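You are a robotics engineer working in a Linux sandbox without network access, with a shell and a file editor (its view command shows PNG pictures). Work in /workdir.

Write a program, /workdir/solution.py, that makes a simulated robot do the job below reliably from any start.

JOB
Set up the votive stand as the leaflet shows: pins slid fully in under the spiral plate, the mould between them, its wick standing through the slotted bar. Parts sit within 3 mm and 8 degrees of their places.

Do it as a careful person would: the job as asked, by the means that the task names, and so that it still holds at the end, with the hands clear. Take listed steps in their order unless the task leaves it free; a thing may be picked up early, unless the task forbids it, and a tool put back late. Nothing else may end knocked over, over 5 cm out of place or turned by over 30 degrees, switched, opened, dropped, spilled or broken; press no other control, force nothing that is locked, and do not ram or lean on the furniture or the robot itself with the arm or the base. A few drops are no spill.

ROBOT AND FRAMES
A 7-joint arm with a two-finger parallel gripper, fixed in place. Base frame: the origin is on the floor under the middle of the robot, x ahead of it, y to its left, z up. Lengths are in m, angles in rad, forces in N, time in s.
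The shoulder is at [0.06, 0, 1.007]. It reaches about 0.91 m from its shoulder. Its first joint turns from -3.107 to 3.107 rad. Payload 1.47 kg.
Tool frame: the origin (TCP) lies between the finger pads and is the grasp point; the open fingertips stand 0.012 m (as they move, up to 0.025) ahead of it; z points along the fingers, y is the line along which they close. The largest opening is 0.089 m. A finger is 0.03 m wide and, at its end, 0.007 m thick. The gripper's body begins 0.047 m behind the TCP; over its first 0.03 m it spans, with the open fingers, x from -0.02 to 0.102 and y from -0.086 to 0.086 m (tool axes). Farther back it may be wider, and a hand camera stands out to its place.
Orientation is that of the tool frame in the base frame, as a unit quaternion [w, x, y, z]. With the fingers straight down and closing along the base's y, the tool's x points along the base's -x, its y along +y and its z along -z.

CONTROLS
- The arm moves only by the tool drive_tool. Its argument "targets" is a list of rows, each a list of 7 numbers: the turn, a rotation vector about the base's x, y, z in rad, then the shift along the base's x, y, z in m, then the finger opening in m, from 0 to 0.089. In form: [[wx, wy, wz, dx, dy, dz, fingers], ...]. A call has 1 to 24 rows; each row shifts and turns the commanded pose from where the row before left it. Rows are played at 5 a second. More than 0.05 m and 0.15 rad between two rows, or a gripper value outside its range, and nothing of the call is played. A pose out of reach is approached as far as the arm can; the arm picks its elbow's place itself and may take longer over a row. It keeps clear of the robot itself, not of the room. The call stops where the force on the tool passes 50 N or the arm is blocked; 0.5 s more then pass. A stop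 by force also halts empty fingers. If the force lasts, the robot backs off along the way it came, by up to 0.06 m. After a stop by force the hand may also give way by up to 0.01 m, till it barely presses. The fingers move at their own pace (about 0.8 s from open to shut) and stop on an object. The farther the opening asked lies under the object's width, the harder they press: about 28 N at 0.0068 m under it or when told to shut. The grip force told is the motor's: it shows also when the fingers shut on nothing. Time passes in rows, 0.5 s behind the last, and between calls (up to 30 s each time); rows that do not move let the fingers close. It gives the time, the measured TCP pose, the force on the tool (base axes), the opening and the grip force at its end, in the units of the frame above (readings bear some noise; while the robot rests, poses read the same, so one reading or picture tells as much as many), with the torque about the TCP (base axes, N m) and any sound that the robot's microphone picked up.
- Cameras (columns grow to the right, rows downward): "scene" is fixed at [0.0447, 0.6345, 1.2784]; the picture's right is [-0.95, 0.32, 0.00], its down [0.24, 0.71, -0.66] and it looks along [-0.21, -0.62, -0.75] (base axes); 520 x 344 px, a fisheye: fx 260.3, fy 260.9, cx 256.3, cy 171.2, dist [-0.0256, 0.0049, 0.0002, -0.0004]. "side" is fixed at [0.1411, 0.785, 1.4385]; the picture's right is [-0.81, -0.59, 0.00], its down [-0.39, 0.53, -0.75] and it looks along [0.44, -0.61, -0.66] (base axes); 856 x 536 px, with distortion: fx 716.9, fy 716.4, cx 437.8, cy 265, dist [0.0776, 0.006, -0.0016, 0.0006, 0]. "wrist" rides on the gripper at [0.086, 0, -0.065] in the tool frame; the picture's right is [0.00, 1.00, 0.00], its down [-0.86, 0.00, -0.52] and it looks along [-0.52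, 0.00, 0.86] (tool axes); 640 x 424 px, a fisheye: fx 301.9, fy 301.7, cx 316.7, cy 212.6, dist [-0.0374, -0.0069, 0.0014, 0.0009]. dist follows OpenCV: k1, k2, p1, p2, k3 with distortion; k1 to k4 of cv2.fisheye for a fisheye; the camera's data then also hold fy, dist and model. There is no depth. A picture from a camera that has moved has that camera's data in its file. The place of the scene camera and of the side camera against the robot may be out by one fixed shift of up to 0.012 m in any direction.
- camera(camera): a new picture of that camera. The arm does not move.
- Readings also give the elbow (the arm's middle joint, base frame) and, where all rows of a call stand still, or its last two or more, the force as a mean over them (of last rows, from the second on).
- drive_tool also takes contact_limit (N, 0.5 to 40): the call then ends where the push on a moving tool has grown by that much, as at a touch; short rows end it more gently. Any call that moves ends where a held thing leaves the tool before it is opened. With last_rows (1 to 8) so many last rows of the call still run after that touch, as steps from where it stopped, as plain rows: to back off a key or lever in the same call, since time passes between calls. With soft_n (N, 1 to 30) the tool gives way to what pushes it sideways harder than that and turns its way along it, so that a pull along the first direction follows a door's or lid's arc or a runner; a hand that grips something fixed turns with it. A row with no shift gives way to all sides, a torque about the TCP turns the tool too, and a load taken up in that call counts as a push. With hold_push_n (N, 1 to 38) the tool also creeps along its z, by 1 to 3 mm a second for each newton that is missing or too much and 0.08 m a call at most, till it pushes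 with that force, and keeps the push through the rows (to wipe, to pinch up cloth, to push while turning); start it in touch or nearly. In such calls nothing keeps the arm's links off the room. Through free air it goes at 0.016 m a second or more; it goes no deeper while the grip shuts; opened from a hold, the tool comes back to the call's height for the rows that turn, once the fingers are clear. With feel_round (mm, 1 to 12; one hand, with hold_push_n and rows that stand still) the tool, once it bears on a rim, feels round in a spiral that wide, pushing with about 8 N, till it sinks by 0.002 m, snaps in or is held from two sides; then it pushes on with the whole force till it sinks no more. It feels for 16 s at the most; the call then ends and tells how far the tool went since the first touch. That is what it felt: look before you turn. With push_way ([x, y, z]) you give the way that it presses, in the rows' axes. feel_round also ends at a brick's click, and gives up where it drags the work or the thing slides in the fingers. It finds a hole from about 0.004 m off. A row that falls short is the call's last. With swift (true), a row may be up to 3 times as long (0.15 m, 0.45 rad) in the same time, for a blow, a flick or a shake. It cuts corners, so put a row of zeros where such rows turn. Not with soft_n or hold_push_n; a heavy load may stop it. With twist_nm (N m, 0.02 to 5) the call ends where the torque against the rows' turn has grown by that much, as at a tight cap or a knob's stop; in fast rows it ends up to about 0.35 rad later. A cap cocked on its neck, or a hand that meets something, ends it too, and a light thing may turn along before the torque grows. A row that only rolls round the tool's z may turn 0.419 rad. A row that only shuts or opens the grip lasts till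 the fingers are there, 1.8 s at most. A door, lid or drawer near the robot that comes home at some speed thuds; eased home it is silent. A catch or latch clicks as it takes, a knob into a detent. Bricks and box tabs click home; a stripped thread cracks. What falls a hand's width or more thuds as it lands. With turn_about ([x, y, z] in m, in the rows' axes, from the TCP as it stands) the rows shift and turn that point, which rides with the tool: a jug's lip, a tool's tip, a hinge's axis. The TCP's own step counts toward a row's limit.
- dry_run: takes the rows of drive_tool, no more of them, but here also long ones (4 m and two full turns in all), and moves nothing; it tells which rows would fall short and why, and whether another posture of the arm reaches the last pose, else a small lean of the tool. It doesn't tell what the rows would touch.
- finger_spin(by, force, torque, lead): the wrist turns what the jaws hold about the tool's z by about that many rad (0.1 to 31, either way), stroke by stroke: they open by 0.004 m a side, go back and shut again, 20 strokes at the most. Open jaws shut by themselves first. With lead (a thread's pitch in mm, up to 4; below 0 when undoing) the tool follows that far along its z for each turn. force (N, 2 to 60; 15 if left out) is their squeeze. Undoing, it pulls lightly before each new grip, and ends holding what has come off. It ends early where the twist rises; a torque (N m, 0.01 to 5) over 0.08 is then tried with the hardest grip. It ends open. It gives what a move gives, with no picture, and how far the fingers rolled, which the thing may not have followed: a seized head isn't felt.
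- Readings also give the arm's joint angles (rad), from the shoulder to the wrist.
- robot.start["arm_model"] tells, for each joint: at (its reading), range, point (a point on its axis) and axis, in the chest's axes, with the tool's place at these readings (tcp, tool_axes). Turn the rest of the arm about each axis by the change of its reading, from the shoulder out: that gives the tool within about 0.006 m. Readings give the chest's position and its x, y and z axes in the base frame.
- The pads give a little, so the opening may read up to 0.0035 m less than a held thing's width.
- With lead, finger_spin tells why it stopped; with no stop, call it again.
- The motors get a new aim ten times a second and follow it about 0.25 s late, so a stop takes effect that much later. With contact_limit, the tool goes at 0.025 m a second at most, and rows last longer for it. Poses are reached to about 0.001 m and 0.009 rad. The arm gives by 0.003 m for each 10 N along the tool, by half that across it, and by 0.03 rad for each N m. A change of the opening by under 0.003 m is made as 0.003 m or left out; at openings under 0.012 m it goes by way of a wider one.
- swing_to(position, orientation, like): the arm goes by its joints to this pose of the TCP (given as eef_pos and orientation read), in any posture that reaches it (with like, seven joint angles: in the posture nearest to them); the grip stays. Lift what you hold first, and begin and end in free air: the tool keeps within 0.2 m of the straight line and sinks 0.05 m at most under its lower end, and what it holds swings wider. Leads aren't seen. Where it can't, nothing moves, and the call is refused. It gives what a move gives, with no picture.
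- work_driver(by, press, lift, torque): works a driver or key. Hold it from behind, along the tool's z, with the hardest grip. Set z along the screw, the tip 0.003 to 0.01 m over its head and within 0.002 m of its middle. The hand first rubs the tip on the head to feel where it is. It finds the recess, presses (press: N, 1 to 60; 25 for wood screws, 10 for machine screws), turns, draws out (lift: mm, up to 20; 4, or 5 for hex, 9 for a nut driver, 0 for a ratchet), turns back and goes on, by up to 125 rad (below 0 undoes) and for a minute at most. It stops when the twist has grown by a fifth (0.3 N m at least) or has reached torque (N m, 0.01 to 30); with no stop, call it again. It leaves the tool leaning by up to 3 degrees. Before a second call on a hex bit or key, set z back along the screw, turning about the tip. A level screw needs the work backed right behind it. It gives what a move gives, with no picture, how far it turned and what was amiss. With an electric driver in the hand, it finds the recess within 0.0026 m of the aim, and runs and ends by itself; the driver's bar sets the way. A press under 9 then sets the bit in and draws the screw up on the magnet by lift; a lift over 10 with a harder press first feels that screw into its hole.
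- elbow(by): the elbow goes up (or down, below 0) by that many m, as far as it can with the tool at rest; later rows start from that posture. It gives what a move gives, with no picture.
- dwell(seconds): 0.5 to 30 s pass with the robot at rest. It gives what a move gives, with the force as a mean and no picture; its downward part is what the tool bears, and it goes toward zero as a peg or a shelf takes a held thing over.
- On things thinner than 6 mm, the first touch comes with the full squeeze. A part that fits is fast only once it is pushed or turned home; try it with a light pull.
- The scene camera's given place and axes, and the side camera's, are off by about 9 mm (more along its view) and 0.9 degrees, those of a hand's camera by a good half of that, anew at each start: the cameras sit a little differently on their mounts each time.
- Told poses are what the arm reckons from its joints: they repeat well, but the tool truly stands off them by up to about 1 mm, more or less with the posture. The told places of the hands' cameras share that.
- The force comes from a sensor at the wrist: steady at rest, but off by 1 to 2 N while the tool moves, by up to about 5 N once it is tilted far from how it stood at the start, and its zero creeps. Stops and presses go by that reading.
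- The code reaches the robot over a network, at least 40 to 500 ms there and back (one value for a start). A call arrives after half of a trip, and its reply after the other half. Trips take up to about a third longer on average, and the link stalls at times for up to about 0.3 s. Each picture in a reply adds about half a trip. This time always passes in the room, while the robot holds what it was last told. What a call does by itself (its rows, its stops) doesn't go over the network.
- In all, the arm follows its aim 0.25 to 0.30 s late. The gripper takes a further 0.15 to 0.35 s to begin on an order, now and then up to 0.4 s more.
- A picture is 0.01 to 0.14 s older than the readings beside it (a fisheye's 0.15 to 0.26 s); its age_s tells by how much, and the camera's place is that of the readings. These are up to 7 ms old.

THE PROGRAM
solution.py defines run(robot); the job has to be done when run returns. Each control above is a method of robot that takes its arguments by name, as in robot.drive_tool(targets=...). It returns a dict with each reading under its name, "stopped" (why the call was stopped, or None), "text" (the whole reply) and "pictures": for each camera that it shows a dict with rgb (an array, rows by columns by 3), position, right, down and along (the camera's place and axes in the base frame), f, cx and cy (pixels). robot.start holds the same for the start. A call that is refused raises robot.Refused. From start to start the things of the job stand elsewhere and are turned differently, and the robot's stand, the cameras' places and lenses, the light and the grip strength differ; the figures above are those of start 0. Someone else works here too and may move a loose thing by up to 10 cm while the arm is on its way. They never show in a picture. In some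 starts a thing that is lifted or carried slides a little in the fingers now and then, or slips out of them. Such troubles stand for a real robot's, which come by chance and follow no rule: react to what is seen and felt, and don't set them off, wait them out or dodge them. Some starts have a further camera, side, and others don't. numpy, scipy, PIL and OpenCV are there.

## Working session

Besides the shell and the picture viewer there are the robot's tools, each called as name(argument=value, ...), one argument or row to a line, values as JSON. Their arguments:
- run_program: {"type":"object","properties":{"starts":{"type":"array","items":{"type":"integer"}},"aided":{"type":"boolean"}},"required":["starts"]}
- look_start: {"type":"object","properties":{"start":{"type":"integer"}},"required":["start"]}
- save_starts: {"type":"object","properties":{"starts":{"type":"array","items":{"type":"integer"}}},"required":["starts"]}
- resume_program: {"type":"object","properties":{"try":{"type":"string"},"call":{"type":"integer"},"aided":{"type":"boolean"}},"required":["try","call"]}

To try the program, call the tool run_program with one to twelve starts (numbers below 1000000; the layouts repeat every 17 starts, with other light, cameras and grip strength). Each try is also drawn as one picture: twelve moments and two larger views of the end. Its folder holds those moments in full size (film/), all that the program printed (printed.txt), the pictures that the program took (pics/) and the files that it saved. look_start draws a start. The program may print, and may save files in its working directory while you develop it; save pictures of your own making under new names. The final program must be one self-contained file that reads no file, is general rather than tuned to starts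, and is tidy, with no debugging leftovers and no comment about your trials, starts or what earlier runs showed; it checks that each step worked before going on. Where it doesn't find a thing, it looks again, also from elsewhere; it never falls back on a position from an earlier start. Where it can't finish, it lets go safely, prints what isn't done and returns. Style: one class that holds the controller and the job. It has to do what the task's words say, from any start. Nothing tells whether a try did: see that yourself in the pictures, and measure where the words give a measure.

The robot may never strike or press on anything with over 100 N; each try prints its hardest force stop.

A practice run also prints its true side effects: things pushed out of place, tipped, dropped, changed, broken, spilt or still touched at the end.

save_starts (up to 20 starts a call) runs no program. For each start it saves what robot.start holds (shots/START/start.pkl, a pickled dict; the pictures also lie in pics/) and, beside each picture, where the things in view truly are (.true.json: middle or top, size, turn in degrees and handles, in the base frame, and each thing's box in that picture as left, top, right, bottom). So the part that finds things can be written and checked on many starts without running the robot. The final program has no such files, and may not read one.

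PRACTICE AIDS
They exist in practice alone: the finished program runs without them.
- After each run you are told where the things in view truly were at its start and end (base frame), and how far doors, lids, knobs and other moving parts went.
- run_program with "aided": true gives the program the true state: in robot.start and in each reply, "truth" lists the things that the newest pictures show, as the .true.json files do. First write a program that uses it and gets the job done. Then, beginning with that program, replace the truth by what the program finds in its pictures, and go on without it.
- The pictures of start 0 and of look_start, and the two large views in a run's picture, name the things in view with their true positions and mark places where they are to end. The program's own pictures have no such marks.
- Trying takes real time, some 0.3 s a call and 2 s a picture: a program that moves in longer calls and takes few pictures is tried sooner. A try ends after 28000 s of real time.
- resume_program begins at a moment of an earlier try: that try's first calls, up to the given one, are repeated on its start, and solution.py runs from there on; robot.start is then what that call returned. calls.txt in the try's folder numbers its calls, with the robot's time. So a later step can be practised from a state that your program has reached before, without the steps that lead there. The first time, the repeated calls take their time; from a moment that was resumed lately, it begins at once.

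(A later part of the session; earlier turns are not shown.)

View /tmp/m.png

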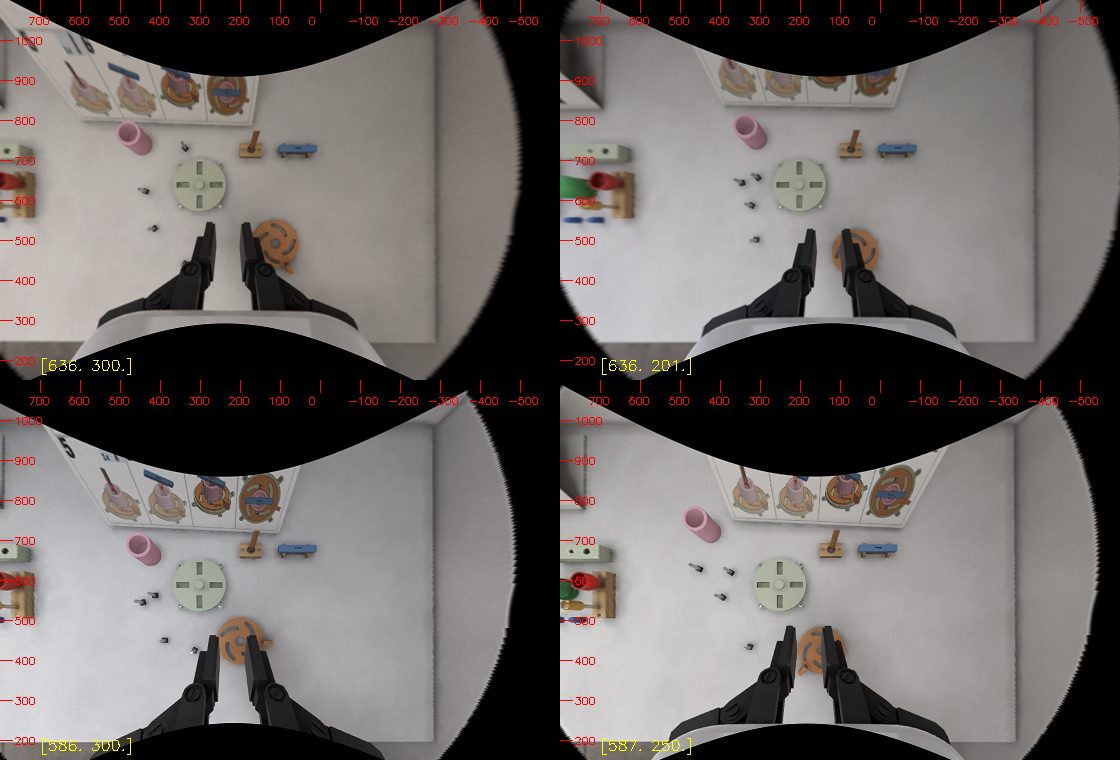

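```bash
cd /workdir; wc -l dev/*.py; cat dev/part1.py
```

```text
    31 dev/cam.py
    29 dev/collect.py
    13 dev/crop.py
    42 dev/ctl.py
   104 dev/debug.py
     8 dev/ed.py
    97 dev/fit0.py
    14 dev/layouts.py
    11 dev/mont.py
    29 dev/off.py
   679 dev/part1.py
   528 dev/part1_old.py
   658 dev/part2.py
   429 dev/part2_old.py
    13 dev/show.py
    99 dev/stray.py
    26 dev/t_hunt.py
  2810 total
"""Sets up the votive stand: pins, spiral plate, mould, wick and slotted bar.

The hand camera is calibrated on the stand's base. Every part is then found by
fitting its outline to pictures, followed in the fingers, put down by touch and
checked in its place. A part that falls is searched for, stood up and fitted
again. Lengths are in mm and angles in degrees throughout; poses are 4 x 4
matrices, and a part's origin is the middle of its underside.
"""
import itertools
from types import SimpleNamespace

import cv2
import numpy as np
from numpy.linalg import inv, norm
from scipy.ndimage import uniform_filter
from scipy.spatial.transform import Rotation

BENCH = 720.0                       # nominal bench height, measured anew at the base
BASE_TOP, SLOT_FLOOR = 10.0, 3.0    # heights over the bench
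SLOT_INNER, SLOT_OUTER, SLOT_WIDTH = 25.0, 56.0, 14.0
PIN_FOOT, PIN_HEIGHT, PIN_HOME = 13.0, 32.0, 31.5
PLATE_THICKNESS, TAB_ANGLE = 6.0, -15.5
MOULD_HEIGHT, MOULD_FLOOR = 50.0, 6.0
WICK_HEIGHT = 78.0
BAR_REST, WICK_REST = 12.0, 4.0     # how high these two wait on their holders
CAMERA_SEAT = np.array([86.0, 0.0, -64.0])      # in the tool frame
CAMERA_AXIS = np.array([-0.517, 0.0, 0.856])
SHOULDER = np.array([60.0, 0.0, 1007.0])
ARM_LENGTH, WRIST_OFFSET, HAND_LENGTH = 649.0, 76.0, 247.0
TURN_STEP = 0.5                     # the arm settles in steps of 1 mm and of this angle


# ---------------------------------------------------------------- geometry

def frame(x=0.0, y=0.0, z=0.0, yaw=0.0):
    """A level pose."""
    return offset([x, y, z, 0.0, 0.0, yaw])


def offset(change):
    """The pose given by a shift and a rotation vector."""
    pose = np.eye(4)
    pose[:3, :3] = Rotation.from_rotvec(change[3:6], degrees=True).as_matrix()
    pose[:3, 3] = change[:3]
    return pose


def pitched(angle):
    """The tool pointing down, leant by an angle that raises its camera side."""
    return offset([0, 0, 0, 0, -angle, 0]) @ np.diag([1.0, -1.0, -1.0, 1.0])


def apply(pose, points):
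    return np.asarray(points, float) @ pose[:3, :3].T + pose[:3, 3]


def unit(vectors):
    return vectors / np.maximum(norm(vectors, axis=-1, keepdims=True), 1e-9)


def wrap(angle, period=360.0):
    return (angle + period / 2) % period - period / 2


def bearing(vector):
    return np.degrees(np.arctan2(vector[1], vector[0]))


def yaw_of(pose):
    return bearing(pose[:, 0])


def lean_of(pose):
    return np.degrees(np.arccos(np.clip(pose[2, 2], -1, 1)))


def apart(a, b):
    """Level distance between two poses."""
    return norm(a[:2, 3] - b[:2, 3])


def turn_between(a, b):
    """The rotation vector, in base axes, that takes pose a to pose b."""
    return Rotation.from_matrix(b[:3, :3] @ a[:3, :3].T).as_rotvec(degrees=True)


def turned(pose, turn):
    """A pose turned about its own origin by a rotation vector in base axes."""
    return offset([*pose[:3, 3], *turn]) @ frame(*-pose[:3, 3]) @ pose


def at_height(pose, z):
    return frame(z=z - pose[2, 3]) @ pose


def azimuth(pose):
    """The direction in which the arm stretches to a pose."""
    return bearing(pose[:3, 3] - SHOULDER)


def twist(tool):
    """How far the hand is turned from the arm's direction; the wrist stops short of half a turn."""
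    return wrap(yaw_of(tool) - azimuth(tool))


def in_reach(tool, margin=8.0):
    wrist = apply(tool, [0, 0, -HAND_LENGTH]) - SHOULDER
    along = wrist @ tool[:3, 2]
    stretch = np.hypot(along, norm(wrist - along * tool[:3, 2]) - WRIST_OFFSET)
    return stretch <= ARM_LENGTH - margin and norm(wrist) > 300 and abs(twist(tool)) <= 166


def way_out(tool):
    """The steepest way up on which the open fingers do not move sideways."""
    return unit([0, 0, 1] - tool[2, 1] * tool[:3, 1])


def route(start, goal, pace):
    """Tool poses along a straight move, on which the wrist turns within its range."""
    headings = [azimuth(pose) + twist(pose) for pose in (start, goal)]
    first, last = (inv(frame(*pose[:3, 3], heading)) @ pose for pose, heading in zip((start, goal), headings))
    lean, shift, swing = turn_between(first, last), goal[:3, 3] - start[:3, 3], headings[1] - headings[0]
    count = int(np.ceil(max(norm(shift) / pace, np.hypot(norm(lean), swing) / min(7.5, 2 + pace / 5), 1) - 1e-6))
    return [frame(*(start[:3, 3] + t * shift), headings[0] + t * swing) @ offset([0, 0, 0, *(t * lean)]) @ first
            for t in np.arange(1, count + 1) / count]


def box(low, high, yaw=0.0):
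    """A box as (pose of its middle, half sizes)."""
    low, high = np.array(low, float), np.array(high, float)
    return frame(yaw=yaw) @ frame(*(low + high) / 2), np.abs(high - low) / 2


def drum(radius, bottom, top):
    """Four boxes that enclose a cylinder."""
    side = radius * np.tan(np.pi / 8)
    return [box((-radius, -side, bottom), (radius, side, top), yaw) for yaw in (0, 45, 90, 135)]


def placed(pose, boxes):
    return [(pose @ middle, half) for middle, half in boxes]


def corners(solid):
    return apply(solid[0], solid[1] * np.array(list(itertools.product((-1, 1), repeat=3))))


def heights(boxes):
    """The lowest and the highest level of some boxes."""
    levels = [corners(solid)[:, 2] for solid in boxes]
    return np.min(levels), np.max(levels)


def hidden(eye, points, boxes):
    """Which points are screened from the eye by one of the boxes."""
    rays = (points - eye).reshape(-1, 3)
    ways, covered = unit(rays), np.zeros(len(rays), bool)
    for middle, half in boxes:
        centre = middle[:3, 3] - eye
        near = np.flatnonzero((ways @ centre) ** 2 > centre @ centre - half @ half)
        start, way = -centre @ middle[:3, :3], rays[near] @ middle[:3, :3] + 1e-9
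        a, b = (-half - start) / way, (half - start) / way
        enter, leave = np.minimum(a, b).max(-1), np.maximum(a, b).min(-1)
        covered[near] |= (enter < leave) & (enter < 1) & (enter > 0)
    return covered.reshape(points.shape[:-1])


def inside(points, boxes):
    """Which points lie well within one of the boxes."""
    return np.any([(np.abs(apply(inv(middle), points)) < half - 0.5).all(-1) for middle, half in boxes], 0)


def clearance(boxes, others):
    """The least gap between two sets of boxes, by separating axes."""
    a, b = np.array([m for m, _ in boxes])[:, None], np.array([m for m, _ in others])[None]
    half_a, half_b = np.array([h for _, h in boxes])[:, None], np.array([h for _, h in others])[None]
    a, b = np.broadcast_arrays(a, b)
    axes_a, axes_b = a[..., :3, :3].swapaxes(-1, -2), b[..., :3, :3].swapaxes(-1, -2)
    crossed = np.cross(axes_a[..., None, :], axes_b[..., None, :, :]).reshape(*a.shape[:2], 9, 3)
    axes = np.concatenate([axes_a, axes_b, unit(crossed)], -2)
    gaps = (np.abs(axes @ (a - b)[..., :3, 3:])
            - np.abs(axes @ a[..., :3, :3]) @ half_a[..., None]
            - np.abs(axes @ b[..., :3, :3]) @ half_b[..., None])
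    return np.where(norm(axes, axis=-1) > 0.5, gaps[..., 0], -np.inf).max(-1).min()


def fingertip(opening):
    """How far the fingertips stand ahead of the TCP; they swing on 55 mm links."""
    return np.sqrt(55.0 ** 2 - (opening / 2 - 9.0) ** 2) - 30.0


def finger_boxes(opening):
    tip, pad = fingertip(opening), opening / 2
    sections = ((15, 7.5, tip - 18, tip), (15, 13, tip - 40, tip - 18),
                (18, 24, tip - 75, tip - 38), (18, 42, -100, tip - 52))
    return [box((-x, side * pad, back), (x, side * (pad + y), front))
            for side in (1, -1) for x, y, back, front in sections]


def hand_boxes(opening):
    """Fingers, body, camera and the housing on the back of the gripper."""
    return finger_boxes(opening) + [
        box((-40, -55, -250), (40, 55, -62)), box((40, -18, -110), (104, 18, -47)),
        box((-70, -35, -170), (-30, 35, -90))]


# ---------------------------------------------------------------- the parts' shapes
# An outline is (points, tangents), run so that its colour lies to the left as the eye sees it.

def circle(radius, z, count=48, middle=(0.0, 0.0), first=0.0, last=360.0):
    angles = np.radians(np.linspace(first, last, count, endpoint=False))
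    return np.c_[middle[0] + radius * np.cos(angles), middle[1] + radius * np.sin(angles),
                 np.full(count, float(z))]


def rectangle(x0, x1, width, z):
    return np.array([[x0, -width / 2, z], [x1, -width / 2, z], [x1, width / 2, z], [x0, width / 2, z]])


def lattice(xs, ys, zs):
    return np.array(list(itertools.product(xs, ys, zs)), float)


def trace(polygon, spacing):
    """Samples along a closed polygon that keep away from its corners."""
    points, tangents = [], []
    for a, b in zip(polygon, np.roll(polygon, -1, 0)):
        count = max(1, int(norm(b - a) / spacing) - 1)
        points.append(a + (b - a) * np.arange(1, count + 1)[:, None] / (count + 1))
        tangents.append(np.tile(unit(b - a), (count, 1)))
    return np.vstack(points), np.vstack(tangents)


def silhouette(vertices, eye, spacing):
    """The outline of a convex solid."""
    ahead = unit(vertices.mean(0) - eye)
    right = unit(np.cross(ahead, [0.31, 0.83, 0.47]))
    seen = (vertices - eye) @ np.array([right, np.cross(right, ahead), ahead]).T
    flat = (1000 * seen[:, :2] / seen[:, 2:]).astype(np.float32)
    return trace(vertices[cv2.convexHull(flat, returnPoints=False).ravel()], spacing)


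def join(outlines):
    return tuple(np.vstack(column) for column in zip(*outlines))


def only(outline, keep):
    return outline[0][keep], outline[1][keep]


def spiral_slot(quarter):
    """One slot of the plate, clockwise: its middle runs from radius 32 to 46 within one radian."""
    angles = np.linspace(0, 1, 14)
    middle = (32 + 14 * angles)[:, None] * np.c_[np.cos(angles), np.sin(angles)]
    along = unit(np.gradient(middle, axis=0, edge_order=2))
    out = 4.7 * np.c_[along[:, 1], -along[:, 0]]
    heights = np.full((13, 1), PLATE_THICKNESS)
    ends = [circle(4.7, PLATE_THICKNESS, 6, middle[k], bearing(s * out[k]), bearing(s * out[k]) + 180)
            for k, s in ((-1, 1), (0, -1))]
    ring = np.vstack([np.c_[(middle + out)[:-1], heights], ends[0],
                      np.c_[(middle - out)[:0:-1], heights], ends[1]])
    return apply(frame(yaw=90 * quarter), ring[::-1])


BASE_SLOTS = join([trace(apply(frame(yaw=yaw), rectangle(SLOT_INNER, SLOT_OUTER, SLOT_WIDTH, BASE_TOP)), 2.0)
                   for yaw in (0, 90, 180, 270)])
PLATE_FACE = join([trace(ring, 4.0) for ring in
                   [circle(58, PLATE_THICKNESS, 80), circle(12, PLATE_THICKNESS, 24)[::-1]]
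                   + [spiral_slot(quarter) for quarter in range(4)]])
TAB = box((52, -5, 0), (76, 5, 26), TAB_ANGLE)
FOOT = box((-6.5, -6.5, 0), (6.5, 6.5, 6))
SHAFT = drum(4.2, 6, PIN_HEIGHT)
BLADE = box((-6.15, -0.7, 3), (6.15, 0.7, WICK_HEIGHT))
BAR = box((-45, -8, 0), (45, 8, 7))


def base_outline(eye):
    return BASE_SLOTS


def pin_outline(eye):
    """The black foot and the shaft before it."""
    foot = silhouette(corners(FOOT), eye, 1.0)
    shaft = silhouette(np.vstack([circle(4, 6, 20), circle(4, 29, 20)]), eye, 1.5)
    on_foot = hidden(eye, eye + 2 * (shaft[0] - eye), [box((-5.7, -5.7, 0), (5.7, 5.7, 6))])
    return join([only(foot, ~hidden(eye, foot[0], SHAFT)), only((shaft[0], -shaft[1]), on_foot)])


def whole_pin_outline(eye):
    foot = silhouette(corners(FOOT), eye, 1.5)
    shaft = silhouette(np.vstack([circle(4, 6, 20), circle(4, 28, 20), circle(2.5, PIN_HEIGHT, 10)]), eye, 1.5)
    return join([only(foot, ~hidden(eye, foot[0], SHAFT)), only(shaft, ~hidden(eye, shaft[0], [FOOT]))])


def plate_outline(eye):
    face = only(PLATE_FACE, ~hidden(eye, PLATE_FACE[0], [(TAB[0], TAB[1] + 1.5)]))
    tab = silhouette(corners(TAB), eye, 2.0)
    return join([face, only(tab, ~hidden(eye, eye + 2 * (tab[0] - eye), drum(59, -1, 6)))])


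def mould_outline(eye, squeeze=1.0):
    rings = np.vstack([circle(26.8, 0.5), circle(26.8, MOULD_HEIGHT - 0.5)]) * [1, squeeze, 1]
    return silhouette(apply(frame(yaw=bearing(eye)), rings), eye, 3.0)


def held_mould_outline(eye):
    """The soft mould as the hand's camera sees it between the fingers."""
    return mould_outline(eye, 0.93)


def whole_mould_outline(eye):
    mouth = [trace(circle(21, MOULD_HEIGHT)[::-1], 3.0)] if eye[2] > MOULD_HEIGHT + 20 else []
    return join([mould_outline(eye), *mouth])


def wick_outline(eye):
    """The upper half of the blade, which stands clear of the holder."""
    blade = silhouette(corners((BLADE[0] @ frame(z=20), BLADE[1] - [0, 0, 20])), eye, 1.5)
    return only(blade, blade[0][:, 2] > 44)


def wick_foot_outline(eye):
    foot = trace(circle(9, 1, 32)[::-1], 2.0)
    return only(foot, ~hidden(eye, foot[0], [(BLADE[0], BLADE[1] + 1)]))


def whole_wick_outline(eye):
    blade = silhouette(corners(BLADE), eye, 3.0)
    foot = silhouette(np.vstack([circle(9, 0, 20), circle(9, 1, 20)]), eye, 2.0)
    return join([only(blade, blade[0][:, 2] > 5), only(foot, ~hidden(eye, foot[0], [BLADE]))])


def bar_outline(eye):
    slot = rectangle(-8, 8, 3, 7)[::-1] if eye[2] > 3.5 else rectangle(-8, 8, 3, 0)
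    return join([silhouette(corners(BAR), eye, 2.0), trace(slot, 1.5)])


# How things are recognised: an outline and the hue in which it stands out ("any" takes all edges).
LOOKS = {"base": (base_outline, "dark"), "pin": (pin_outline, "dark"), "plate": (plate_outline, "orange"),
         "mould": (mould_outline, "pink"), "wick": (wick_outline, "orange"), "bar": (bar_outline, "blue"),
         "held mould": (held_mould_outline, "pink"), "held wick": (wick_foot_outline, "orange"),
         "stray pin": (whole_pin_outline, "any"), "stray mould": (whole_mould_outline, "any"),
         "stray wick": (whole_wick_outline, "any")}


def look_of(state, name):
    return f"{state} {name}" if f"{state} {name}" in LOOKS else name


# solid: boxes round the part; stuff: points inside it, by material; middle: its middle's height;
# period: the turn after which it looks the same; steady: the lean from which it rights itself;
# keys: what has to fit; width, gape, shut: the opening on it, before it and asked for to hold it;
# pinch, depth: the middle of the patch that the pads hold, and its reach above and below that;
# slides: how it may shift and turn in the fingers; holds: for a lying part, places on its long
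# axis, each with the depth to which the pads pass it.
PARTS = {
    "pin": SimpleNamespace(
        solid=[FOOT, box((-4, -4, 0), (4, 4, PIN_HEIGHT))],
        stuff={"black": lattice((-5, 0, 5), (-5, 0, 5), (1.5, 4.5)),
               "metal": lattice((-1.6, 1.6), (-1.6, 1.6), range(9, 31, 4))},
        middle=16.0, period=90, steady=15, keys=circle(6.5, 0, 4), width=8.0, gape=22.0, shut=0.0,
< truncated lines 381-428 >
...nk": pink, "green": -pink,
              "any": cv2.merge([light / 4.6, orange / 2.5, pink / 4])},
        told=told, pose=told @ mount, tool=tool, fingers=placed(tool, finger_boxes(opening)),
        focal=np.array([picture["f"], picture["fy"]]), centre=np.array([picture["cx"], picture["cy"]]),
        lens=np.array(picture["dist"]), size=np.array(rgb.shape[1::-1]))


def project(view, points, pose=None):
    """Pixels of base-frame points in the fisheye picture."""
    pose = view.pose if pose is None else pose
    local = (points - pose[:3, 3]) @ pose[:3, :3]
    angle = np.arctan2(norm(local[..., :2], axis=-1), local[..., 2])[..., None]
    bent = angle * np.polyval([*view.lens[3::-1], 1.0], np.minimum(angle, 1.3) ** 2)
    return unit(local[..., :2]) * bent * view.focal + view.centre


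def shown(view, points, screens=()):
    """Which points lie in the picture and are covered by neither the fingers nor the screens."""
    pixels = project(view, points)
    framed = ((pixels > 5) & (pixels < view.size - [5, 28])).all(-1)
    framed &= norm(pixels - view.centre, axis=-1) < view.focal[0]
    grown = [(middle, half + 0.7) for middle, half in [*view.fingers, *screens]]
    return framed & ~hidden(view.pose[:3, 3], points, grown)


def lookup(image, pixels):
    flat = pixels.reshape(len(pixels), -1, 2).astype(np.float32)
    return cv2.remap(image, flat, None, cv2.INTER_CUBIC).reshape(pixels.shape[:-1] + image.shape[2:])


def visible_outline(view, look, pose, screens):
    """The visible outline of a part in its own frame, with its pixels and their outward normals."""
    outline = LOOKS[look][0](apply(inv(pose), view.pose[:3, 3]))
    points, tangents = only(outline, shown(view, apply(pose, outline[0]), screens))
    pixels = project(view, apply(pose, points))
    along = unit(project(view, apply(pose, points + 0.1 * tangents)) - pixels)
    return points, pixels, np.c_[-along[:, 1], along[:, 0]]


def find_edges(view, look, pose, screens, reach):
    """For each outline point the edge next to it: (points, edge pixels, normals), and how many were tried."""
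    points, pixels, normals = visible_outline(view, look, pose, screens)
    if not len(points):
        return (points, pixels, normals), 0
    steps = np.arange(-reach - 1.0, reach + 1.1, 0.5)
    across = pixels[:, None] + steps[None, :, None] * normals[:, None]
    along = np.c_[normals[:, 1], -normals[:, 0]][:, None]
    profile = sum(lookup(view.hues[LOOKS[look][1]], across + k * along) for k in (-1, 0, 1)) / 3
    fall = profile[:, :-2] - profile[:, 2:]
    fall = fall if fall.ndim == 2 else norm(fall, axis=-1)
    before, peak, after = fall[:, :-2], fall[:, 1:-1], fall[:, 2:]
    worth = np.where((peak >= before) & (peak > after) & (peak > 0.015), peak, 0)
    best = np.arange(len(points)), np.argmax(worth * np.exp(-(steps[2:-2] / reach) ** 2), 1)
    bend = np.minimum(before[best] - 2 * peak[best] + after[best], -1e-6)
    shift = steps[2:-2][best[1]] + 0.25 * (before[best] - after[best]) / bend
    found = worth[best] > 0
    return (points[found], (pixels + shift[:, None] * normals)[found], normals[found]), len(points)


def edge_errors(view, edges, pose, camera=None):
    points, pixels, normals = edges
    return ((project(view, apply(pose, points), camera) - pixels) * normals).sum(1)


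def solve(errors, values, spread, scale):
    """Robust least squares on pixel errors; the values are expected near zero, within their spread."""
    values, spread = np.array(values, float), np.array(spread, float)
    free = np.flatnonzero(spread)
    for _ in range(3):
        now = errors(values)
        slopes = np.stack([(errors(values + step) - now) / 0.01
                           for step in 0.01 * np.eye(len(values))[free]], 1)
        weights = 2.0 / (1 + (now / scale) ** 2)
        values[free] -= np.linalg.solve(
            slopes.T @ (weights[:, None] * slopes) + np.diag(spread[free] ** -2),
            slopes.T @ (weights * now) + values[free] / spread[free] ** 2)
    return values


def refine(views, look, pose, spread, screens=(), axes=None, reaches=(4, 2, 1.5)):
    """Fits a part's pose to the edges in some views.

    spread tells how far it may shift along and turn about the given axes (its own by default).
    Returns the pose and the share of the outline that the pictures bear out.
    """
    axes = pose if axes is None else axes
    local = inv(axes) @ pose
    values = np.zeros(7)

    def errors(v):
        moved = axes @ offset(v) @ local
        return np.concatenate([edge_errors(view, edges, moved) + v[6] for view, edges in zip(views, found)])

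    for reach in reaches:
        found, tried = zip(*[find_edges(view, look, axes @ offset(values) @ local, screens, reach)
                             for view in views])
        values = solve(errors, values, [*spread, 0.2], reach / 3)
    return axes @ offset(values) @ local, np.sum(np.abs(errors(values)) < 0.8) / max(sum(tried), 12)


def search(views, look, poses, radius, step, screens=()):
    """The best of some poses, each tried on a level grid of shifts."""
    ticks = np.arange(-radius, radius + step / 2, step)
    shifts = np.stack(np.meshgrid(ticks, ticks, [0.0]), -1).reshape(-1, 3)
    scores, counts = np.zeros((len(poses), len(shifts))), np.zeros((len(poses), 1))
    for view in views:
        blur = max(0.7, 0.5 * step * view.focal[0] / norm(view.pose[:3, 3] - poses[0][:3, 3]))
        smooth = cv2.GaussianBlur(view.hues[LOOKS[look][1]], (0, 0), blur)
        slopes = [cv2.Sobel(smooth, -1, *order) * blur / 8 for order in ((1, 0), (0, 1))]
        for k, pose in enumerate(poses):
            points, _, normals = visible_outline(view, look, pose, screens)
            stride = len(points) // 70 + 1
            points, normals = points[::stride], normals[::stride]
            if len(points):
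                pixels = project(view, apply(pose, points)[:, None] + shifts)
                fall = -sum(lookup(slopes[i], pixels) * normals[:, i:i + 1] for i in (0, 1))
                scores[k] += np.tanh(fall / 0.06).sum(0)
                counts[k] += len(points)
    scores /= np.maximum(counts, 12)
    k, s = np.unravel_index(np.argmax(scores), scores.shape)
    return frame(*shifts[s]) @ poses[k], scores[k, s]


def bench_map(view, z, screens):
    """The plane at height z seen from above in 2 mm cells: its points, its hues and what is seen of it."""
    points = np.stack(np.meshgrid(np.arange(280.0, 940, 2), np.arange(-320.0, 720, 2), [z]), -1)[:, :, 0]
    pixels = project(view, points)
    hues = {name: lookup(image, pixels) for name, image in view.hues.items()}
    return points, hues, shown(view, points, screens)


def blobs(points, mask, smallest, largest):
    """Middles and long directions of the patches whose area lies between two bounds."""
    count, labels, stats, _ = cv2.connectedComponentsWithStats(mask.astype(np.uint8))
    for k in range(1, count):
        if smallest <= 4 * stats[k, cv2.CC_STAT_AREA] <= largest:
            (x, y), sides, angle = cv2.minAreaRect(points[labels == k][:, :2].astype(np.float32))
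            yield frame(x, y, yaw=angle + (90 if sides[0] < sides[1] else 0))


def candidates(name, chart):
    """Places on a bench map where the colours suggest a part."""
    points, hues, seen = chart
    light = np.maximum(-hues["dark"], 0.15)
    if name == "pin":
        around = cv2.medianBlur(np.clip(light * 128, 0, 255).astype(np.uint8), 25) / 128
        mask = (light < 0.62 * around) & (np.abs(hues["orange"]) < 0.08) & (hues["green"] < 0.05)
        return list(blobs(points, cv2.dilate((mask & seen).astype(np.uint8), np.ones((3, 3))), 120, 1100))
    hue, level, smallest, largest = {
        "base": ("green", 0.1, 5000, 20000), "plate": ("orange", 0.5, 4000, 16000),
        "mould": ("pink", 0.25, 1200, 9000), "wick": ("orange", 0.4, 150, 5000),
        "bar": ("blue", 0.25, 500, 4000)}[name]
    mask = (hues[hue] > level * light) & (light > 0.2) & seen
    return list(blobs(points, mask, smallest, largest))


def turn_to_tab(views, plate, screens):
    """The quarter turn of a plate at which the pictures show its tab."""
    def evidence(pose):
        spot = apply(pose @ frame(yaw=TAB_ANGLE), [[68, 0, 3], [72, 0, 3]])
        return sum(np.sum(shown(view, spot, screens) * (lookup(view.hues["orange"], project(view, spot)) - 0.08))
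                   for view in views)

    return max((plate @ frame(yaw=yaw) for yaw in (0, 90, 180, 270)), key=evidence)


def locate(views, name, guess, radius, screens=()):
    """Looks for an upright part at any yaw near a guess; returns its pose and the outline's support."""
    yaws = {"mould": [0], "wick": range(0, 180, 20), "bar": range(-12, 13, 3)}.get(name, range(0, 90, 6))
    pose, _ = search(views, name, [guess @ frame(yaw=yaw) for yaw in yaws], radius, max(2, radius / 7), screens)
    if name == "plate":
        pose = turn_to_tab(views, pose, screens)
    return refine(views, name, pose, [5, 5, 0, 0, 0, 15 * (name != "mould")], screens)


def material(view, name):
    """How much each pixel looks like a material, from -1 to 1."""
    def around(image):
        return cv2.medianBlur(np.clip(64 + 96 * image, 0, 255).astype(np.uint8), 51) / 96 - 2 / 3

    light = np.maximum(-view.hues["dark"], 0.15)
    orange, pink, blue = (cv2.GaussianBlur(view.hues[hue], (0, 0), 0.8) / light for hue in ("orange", "pink", "blue"))
    shade = light / np.maximum(around(light), 0.15)
    odd = np.max([np.abs(shade - 1) / 0.15, (pink - around(pink)) / 0.05, (around(orange) - orange) / 0.1], 0)
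    tests = {"black": [(0.6 - shade) / 0.1, (pink + 0.2) / 0.05],
             "metal": [2 * odd - 2, (shade - 0.4) / 0.1, (pink + 0.17) / 0.05],
             "orange": [(orange - 0.5) / 0.1], "pink": [(pink - 0.25) / 0.1], "blue": [(blue - 0.2) / 0.1],
             "brown": [(orange - 0.3) / 0.1, (pink - 0.19 * orange) / 0.05, (0.7 * orange - pink) / 0.1]}
    return np.clip(np.min(tests[name], 0), -1, 1).astype(np.float32)


def standing_pin(views, cells, black, screens):
    """The best fit of an upright pin to the blackest cells: its shaft then mirrors the ground and hardly shows."""
    size = np.rint(np.array([9, 9, 4]) / (cells[1, 1, 1] - cells[0, 0, 0])).astype(int)
    black, fits = uniform_filter(black, np.maximum(size, 1)), []
    for _ in range(3):
        spot = cells.reshape(-1, 3)[np.argmax(black)]
        black = np.where(norm(cells - spot, axis=-1) < 8, -np.inf, black)
        pose, _ = search(views, "pin", [frame(*(spot - [0, 0, depth]), yaw) for yaw in range(0, 90, 10)
                                        for depth in (2, 5)], 4, 1, screens)
        fits.append(refine(views, "pin", pose, [2, 2, 2, 5, 5, 8], screens))
    return max(fits, key=lambda fit: fit[1])


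def hunt(views, name, low, high, screens):
    """Finds a part that may lie in any way between two corners; returns its pose and how sure that is.

    The views vote on the material in each cell of that space. Random poses then climb towards the
    cells that suit them, and the edges in the pictures decide between the best.
    """
    part, random = PARTS[name], np.random.default_rng(0)
    cell = max(1.5, np.cbrt(np.prod(high - low) / 5e5))
    cells = np.stack(np.meshgrid(*map(np.arange, low, high, [cell] * 3), indexing="ij"), -1)
    flat, middle = cells.reshape(len(cells), -1, 3), np.array([0, 0, part.middle])
    votes = dict.fromkeys(part.stuff, -2.0 * inside(cells, screens))
    for view in views:
        pixels, seen = project(view, flat), shown(view, flat, screens)
        for stuff in votes:
            vote = lookup(material(view, stuff), pixels)
            votes[stuff] = votes[stuff] + (seen * (vote + np.minimum(vote, 0)) / len(views)).reshape(cells.shape[:3])
    if name == "pin" and (standing := standing_pin(views, cells, votes["black"], screens))[1] > 0.7:
        return standing
    walled = {stuff: np.pad(volume, 1, constant_values=-2) for stuff, volume in votes.items()}

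    def worth(turns, places):
        total = 0.0
        for stuff, points in part.stuff.items():
            at = (points - middle) @ turns.swapaxes(-1, -2) + places[..., None, :]
            index = np.clip(np.rint((at - low) / cell).astype(int) + 1, 0, np.array(cells.shape[:3]) + 1)
            total += walled[stuff][index[..., 0], index[..., 1], index[..., 2]].mean(-1)
        return total / len(walled)

    stuff, points = next(iter(part.stuff.items()))
    odds = np.maximum(votes[stuff].ravel(), 0).astype(float) ** 2 + 1e-9
    turns = Rotation.from_quat(random.normal(size=(40000, 4))).as_matrix()
    places = (random.choice(cells.reshape(-1, 3), len(turns), p=odds / odds.sum())
              - (turns @ random.choice(points - middle, len(turns))[..., None])[..., 0])
    for count, size in zip((600, 600, 300, 300, *[150] * 12), np.geomspace(5, 0.6, 16)):
        best = np.argsort(-worth(turns, places))[:count]
        steps = size * random.normal(size=(count, 40, 6)) * (np.arange(40) > 0)[:, None]
        nudges = Rotation.from_rotvec(3 * steps[..., 3:].reshape(-1, 3), degrees=True).as_matrix()
        turns, places = nudges.reshape(count, 40, 3, 3) @ turns[best, None], places[best, None] + 0.6 * steps[..., :3]
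        best = np.arange(count), np.argmax(worth(turns, places), 1)
        turns, places = turns[best], places[best]
    fits = []
    for k in np.argsort(-worth(turns, places))[:60:2]:
        axes = offset([*places[k], *Rotation.from_matrix(turns[k]).as_rotvec(degrees=True)])
        pose, support = refine(views, look_of("stray", name), axes @ frame(*-middle), [3, 3, 3, 8, 8, 15],
                               screens, axes, (8, 5, 3, 2, 1.5))
        fits.append((pose, support + worth(pose[:3, :3], apply(pose, middle)) / 2))
    pose, trust = max(fits, key=lambda fit: fit[1])
    if name == "bar" and lean_of(pose) > 90:
        pose = pose @ offset([0, 0, 2 * part.middle, 180, 0, 0])
    return pose, trust


def find_leaflet(views, base):
    """The leaning sheet behind the base, as a box: where its print coincides in two views."""
    prints = [cv2.GaussianBlur(v.hues["dark"], (0, 0), 1.5) - cv2.GaussianBlur(v.hues["dark"], (0, 0), 5)
              for v in views]
    across = np.arange(-400.0, 400, 4)
    sheet = np.stack(np.meshgrid([0.0], across, np.arange(20.0, 150, 4), indexing="ij"), -1)[0]
    best = (0.0, None)
    for yaw, behind in itertools.product(range(-12, 13, 3), range(80, 220, 4)):
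        pose = frame(base[0, 3] + behind, base[1, 3], base[2, 3], yaw) @ offset([0, 0, 0, 0, 30, 0])
        points = apply(pose, sheet)
        a, b = (np.tanh(lookup(image, project(view, points)) / 0.05) for image, view in zip(prints, views))
        sums = np.convolve((a * b).mean(1) - 0.02, np.ones(100) / 100, "same")
        if sums.max() > best[0]:
            best = (sums.max(), pose @ frame(y=across[np.argmax(sums)]))
    return placed(best[1], [box((-2, -218, 0), (90, 218, 300))]) if best[0] > 0.03 else []
```

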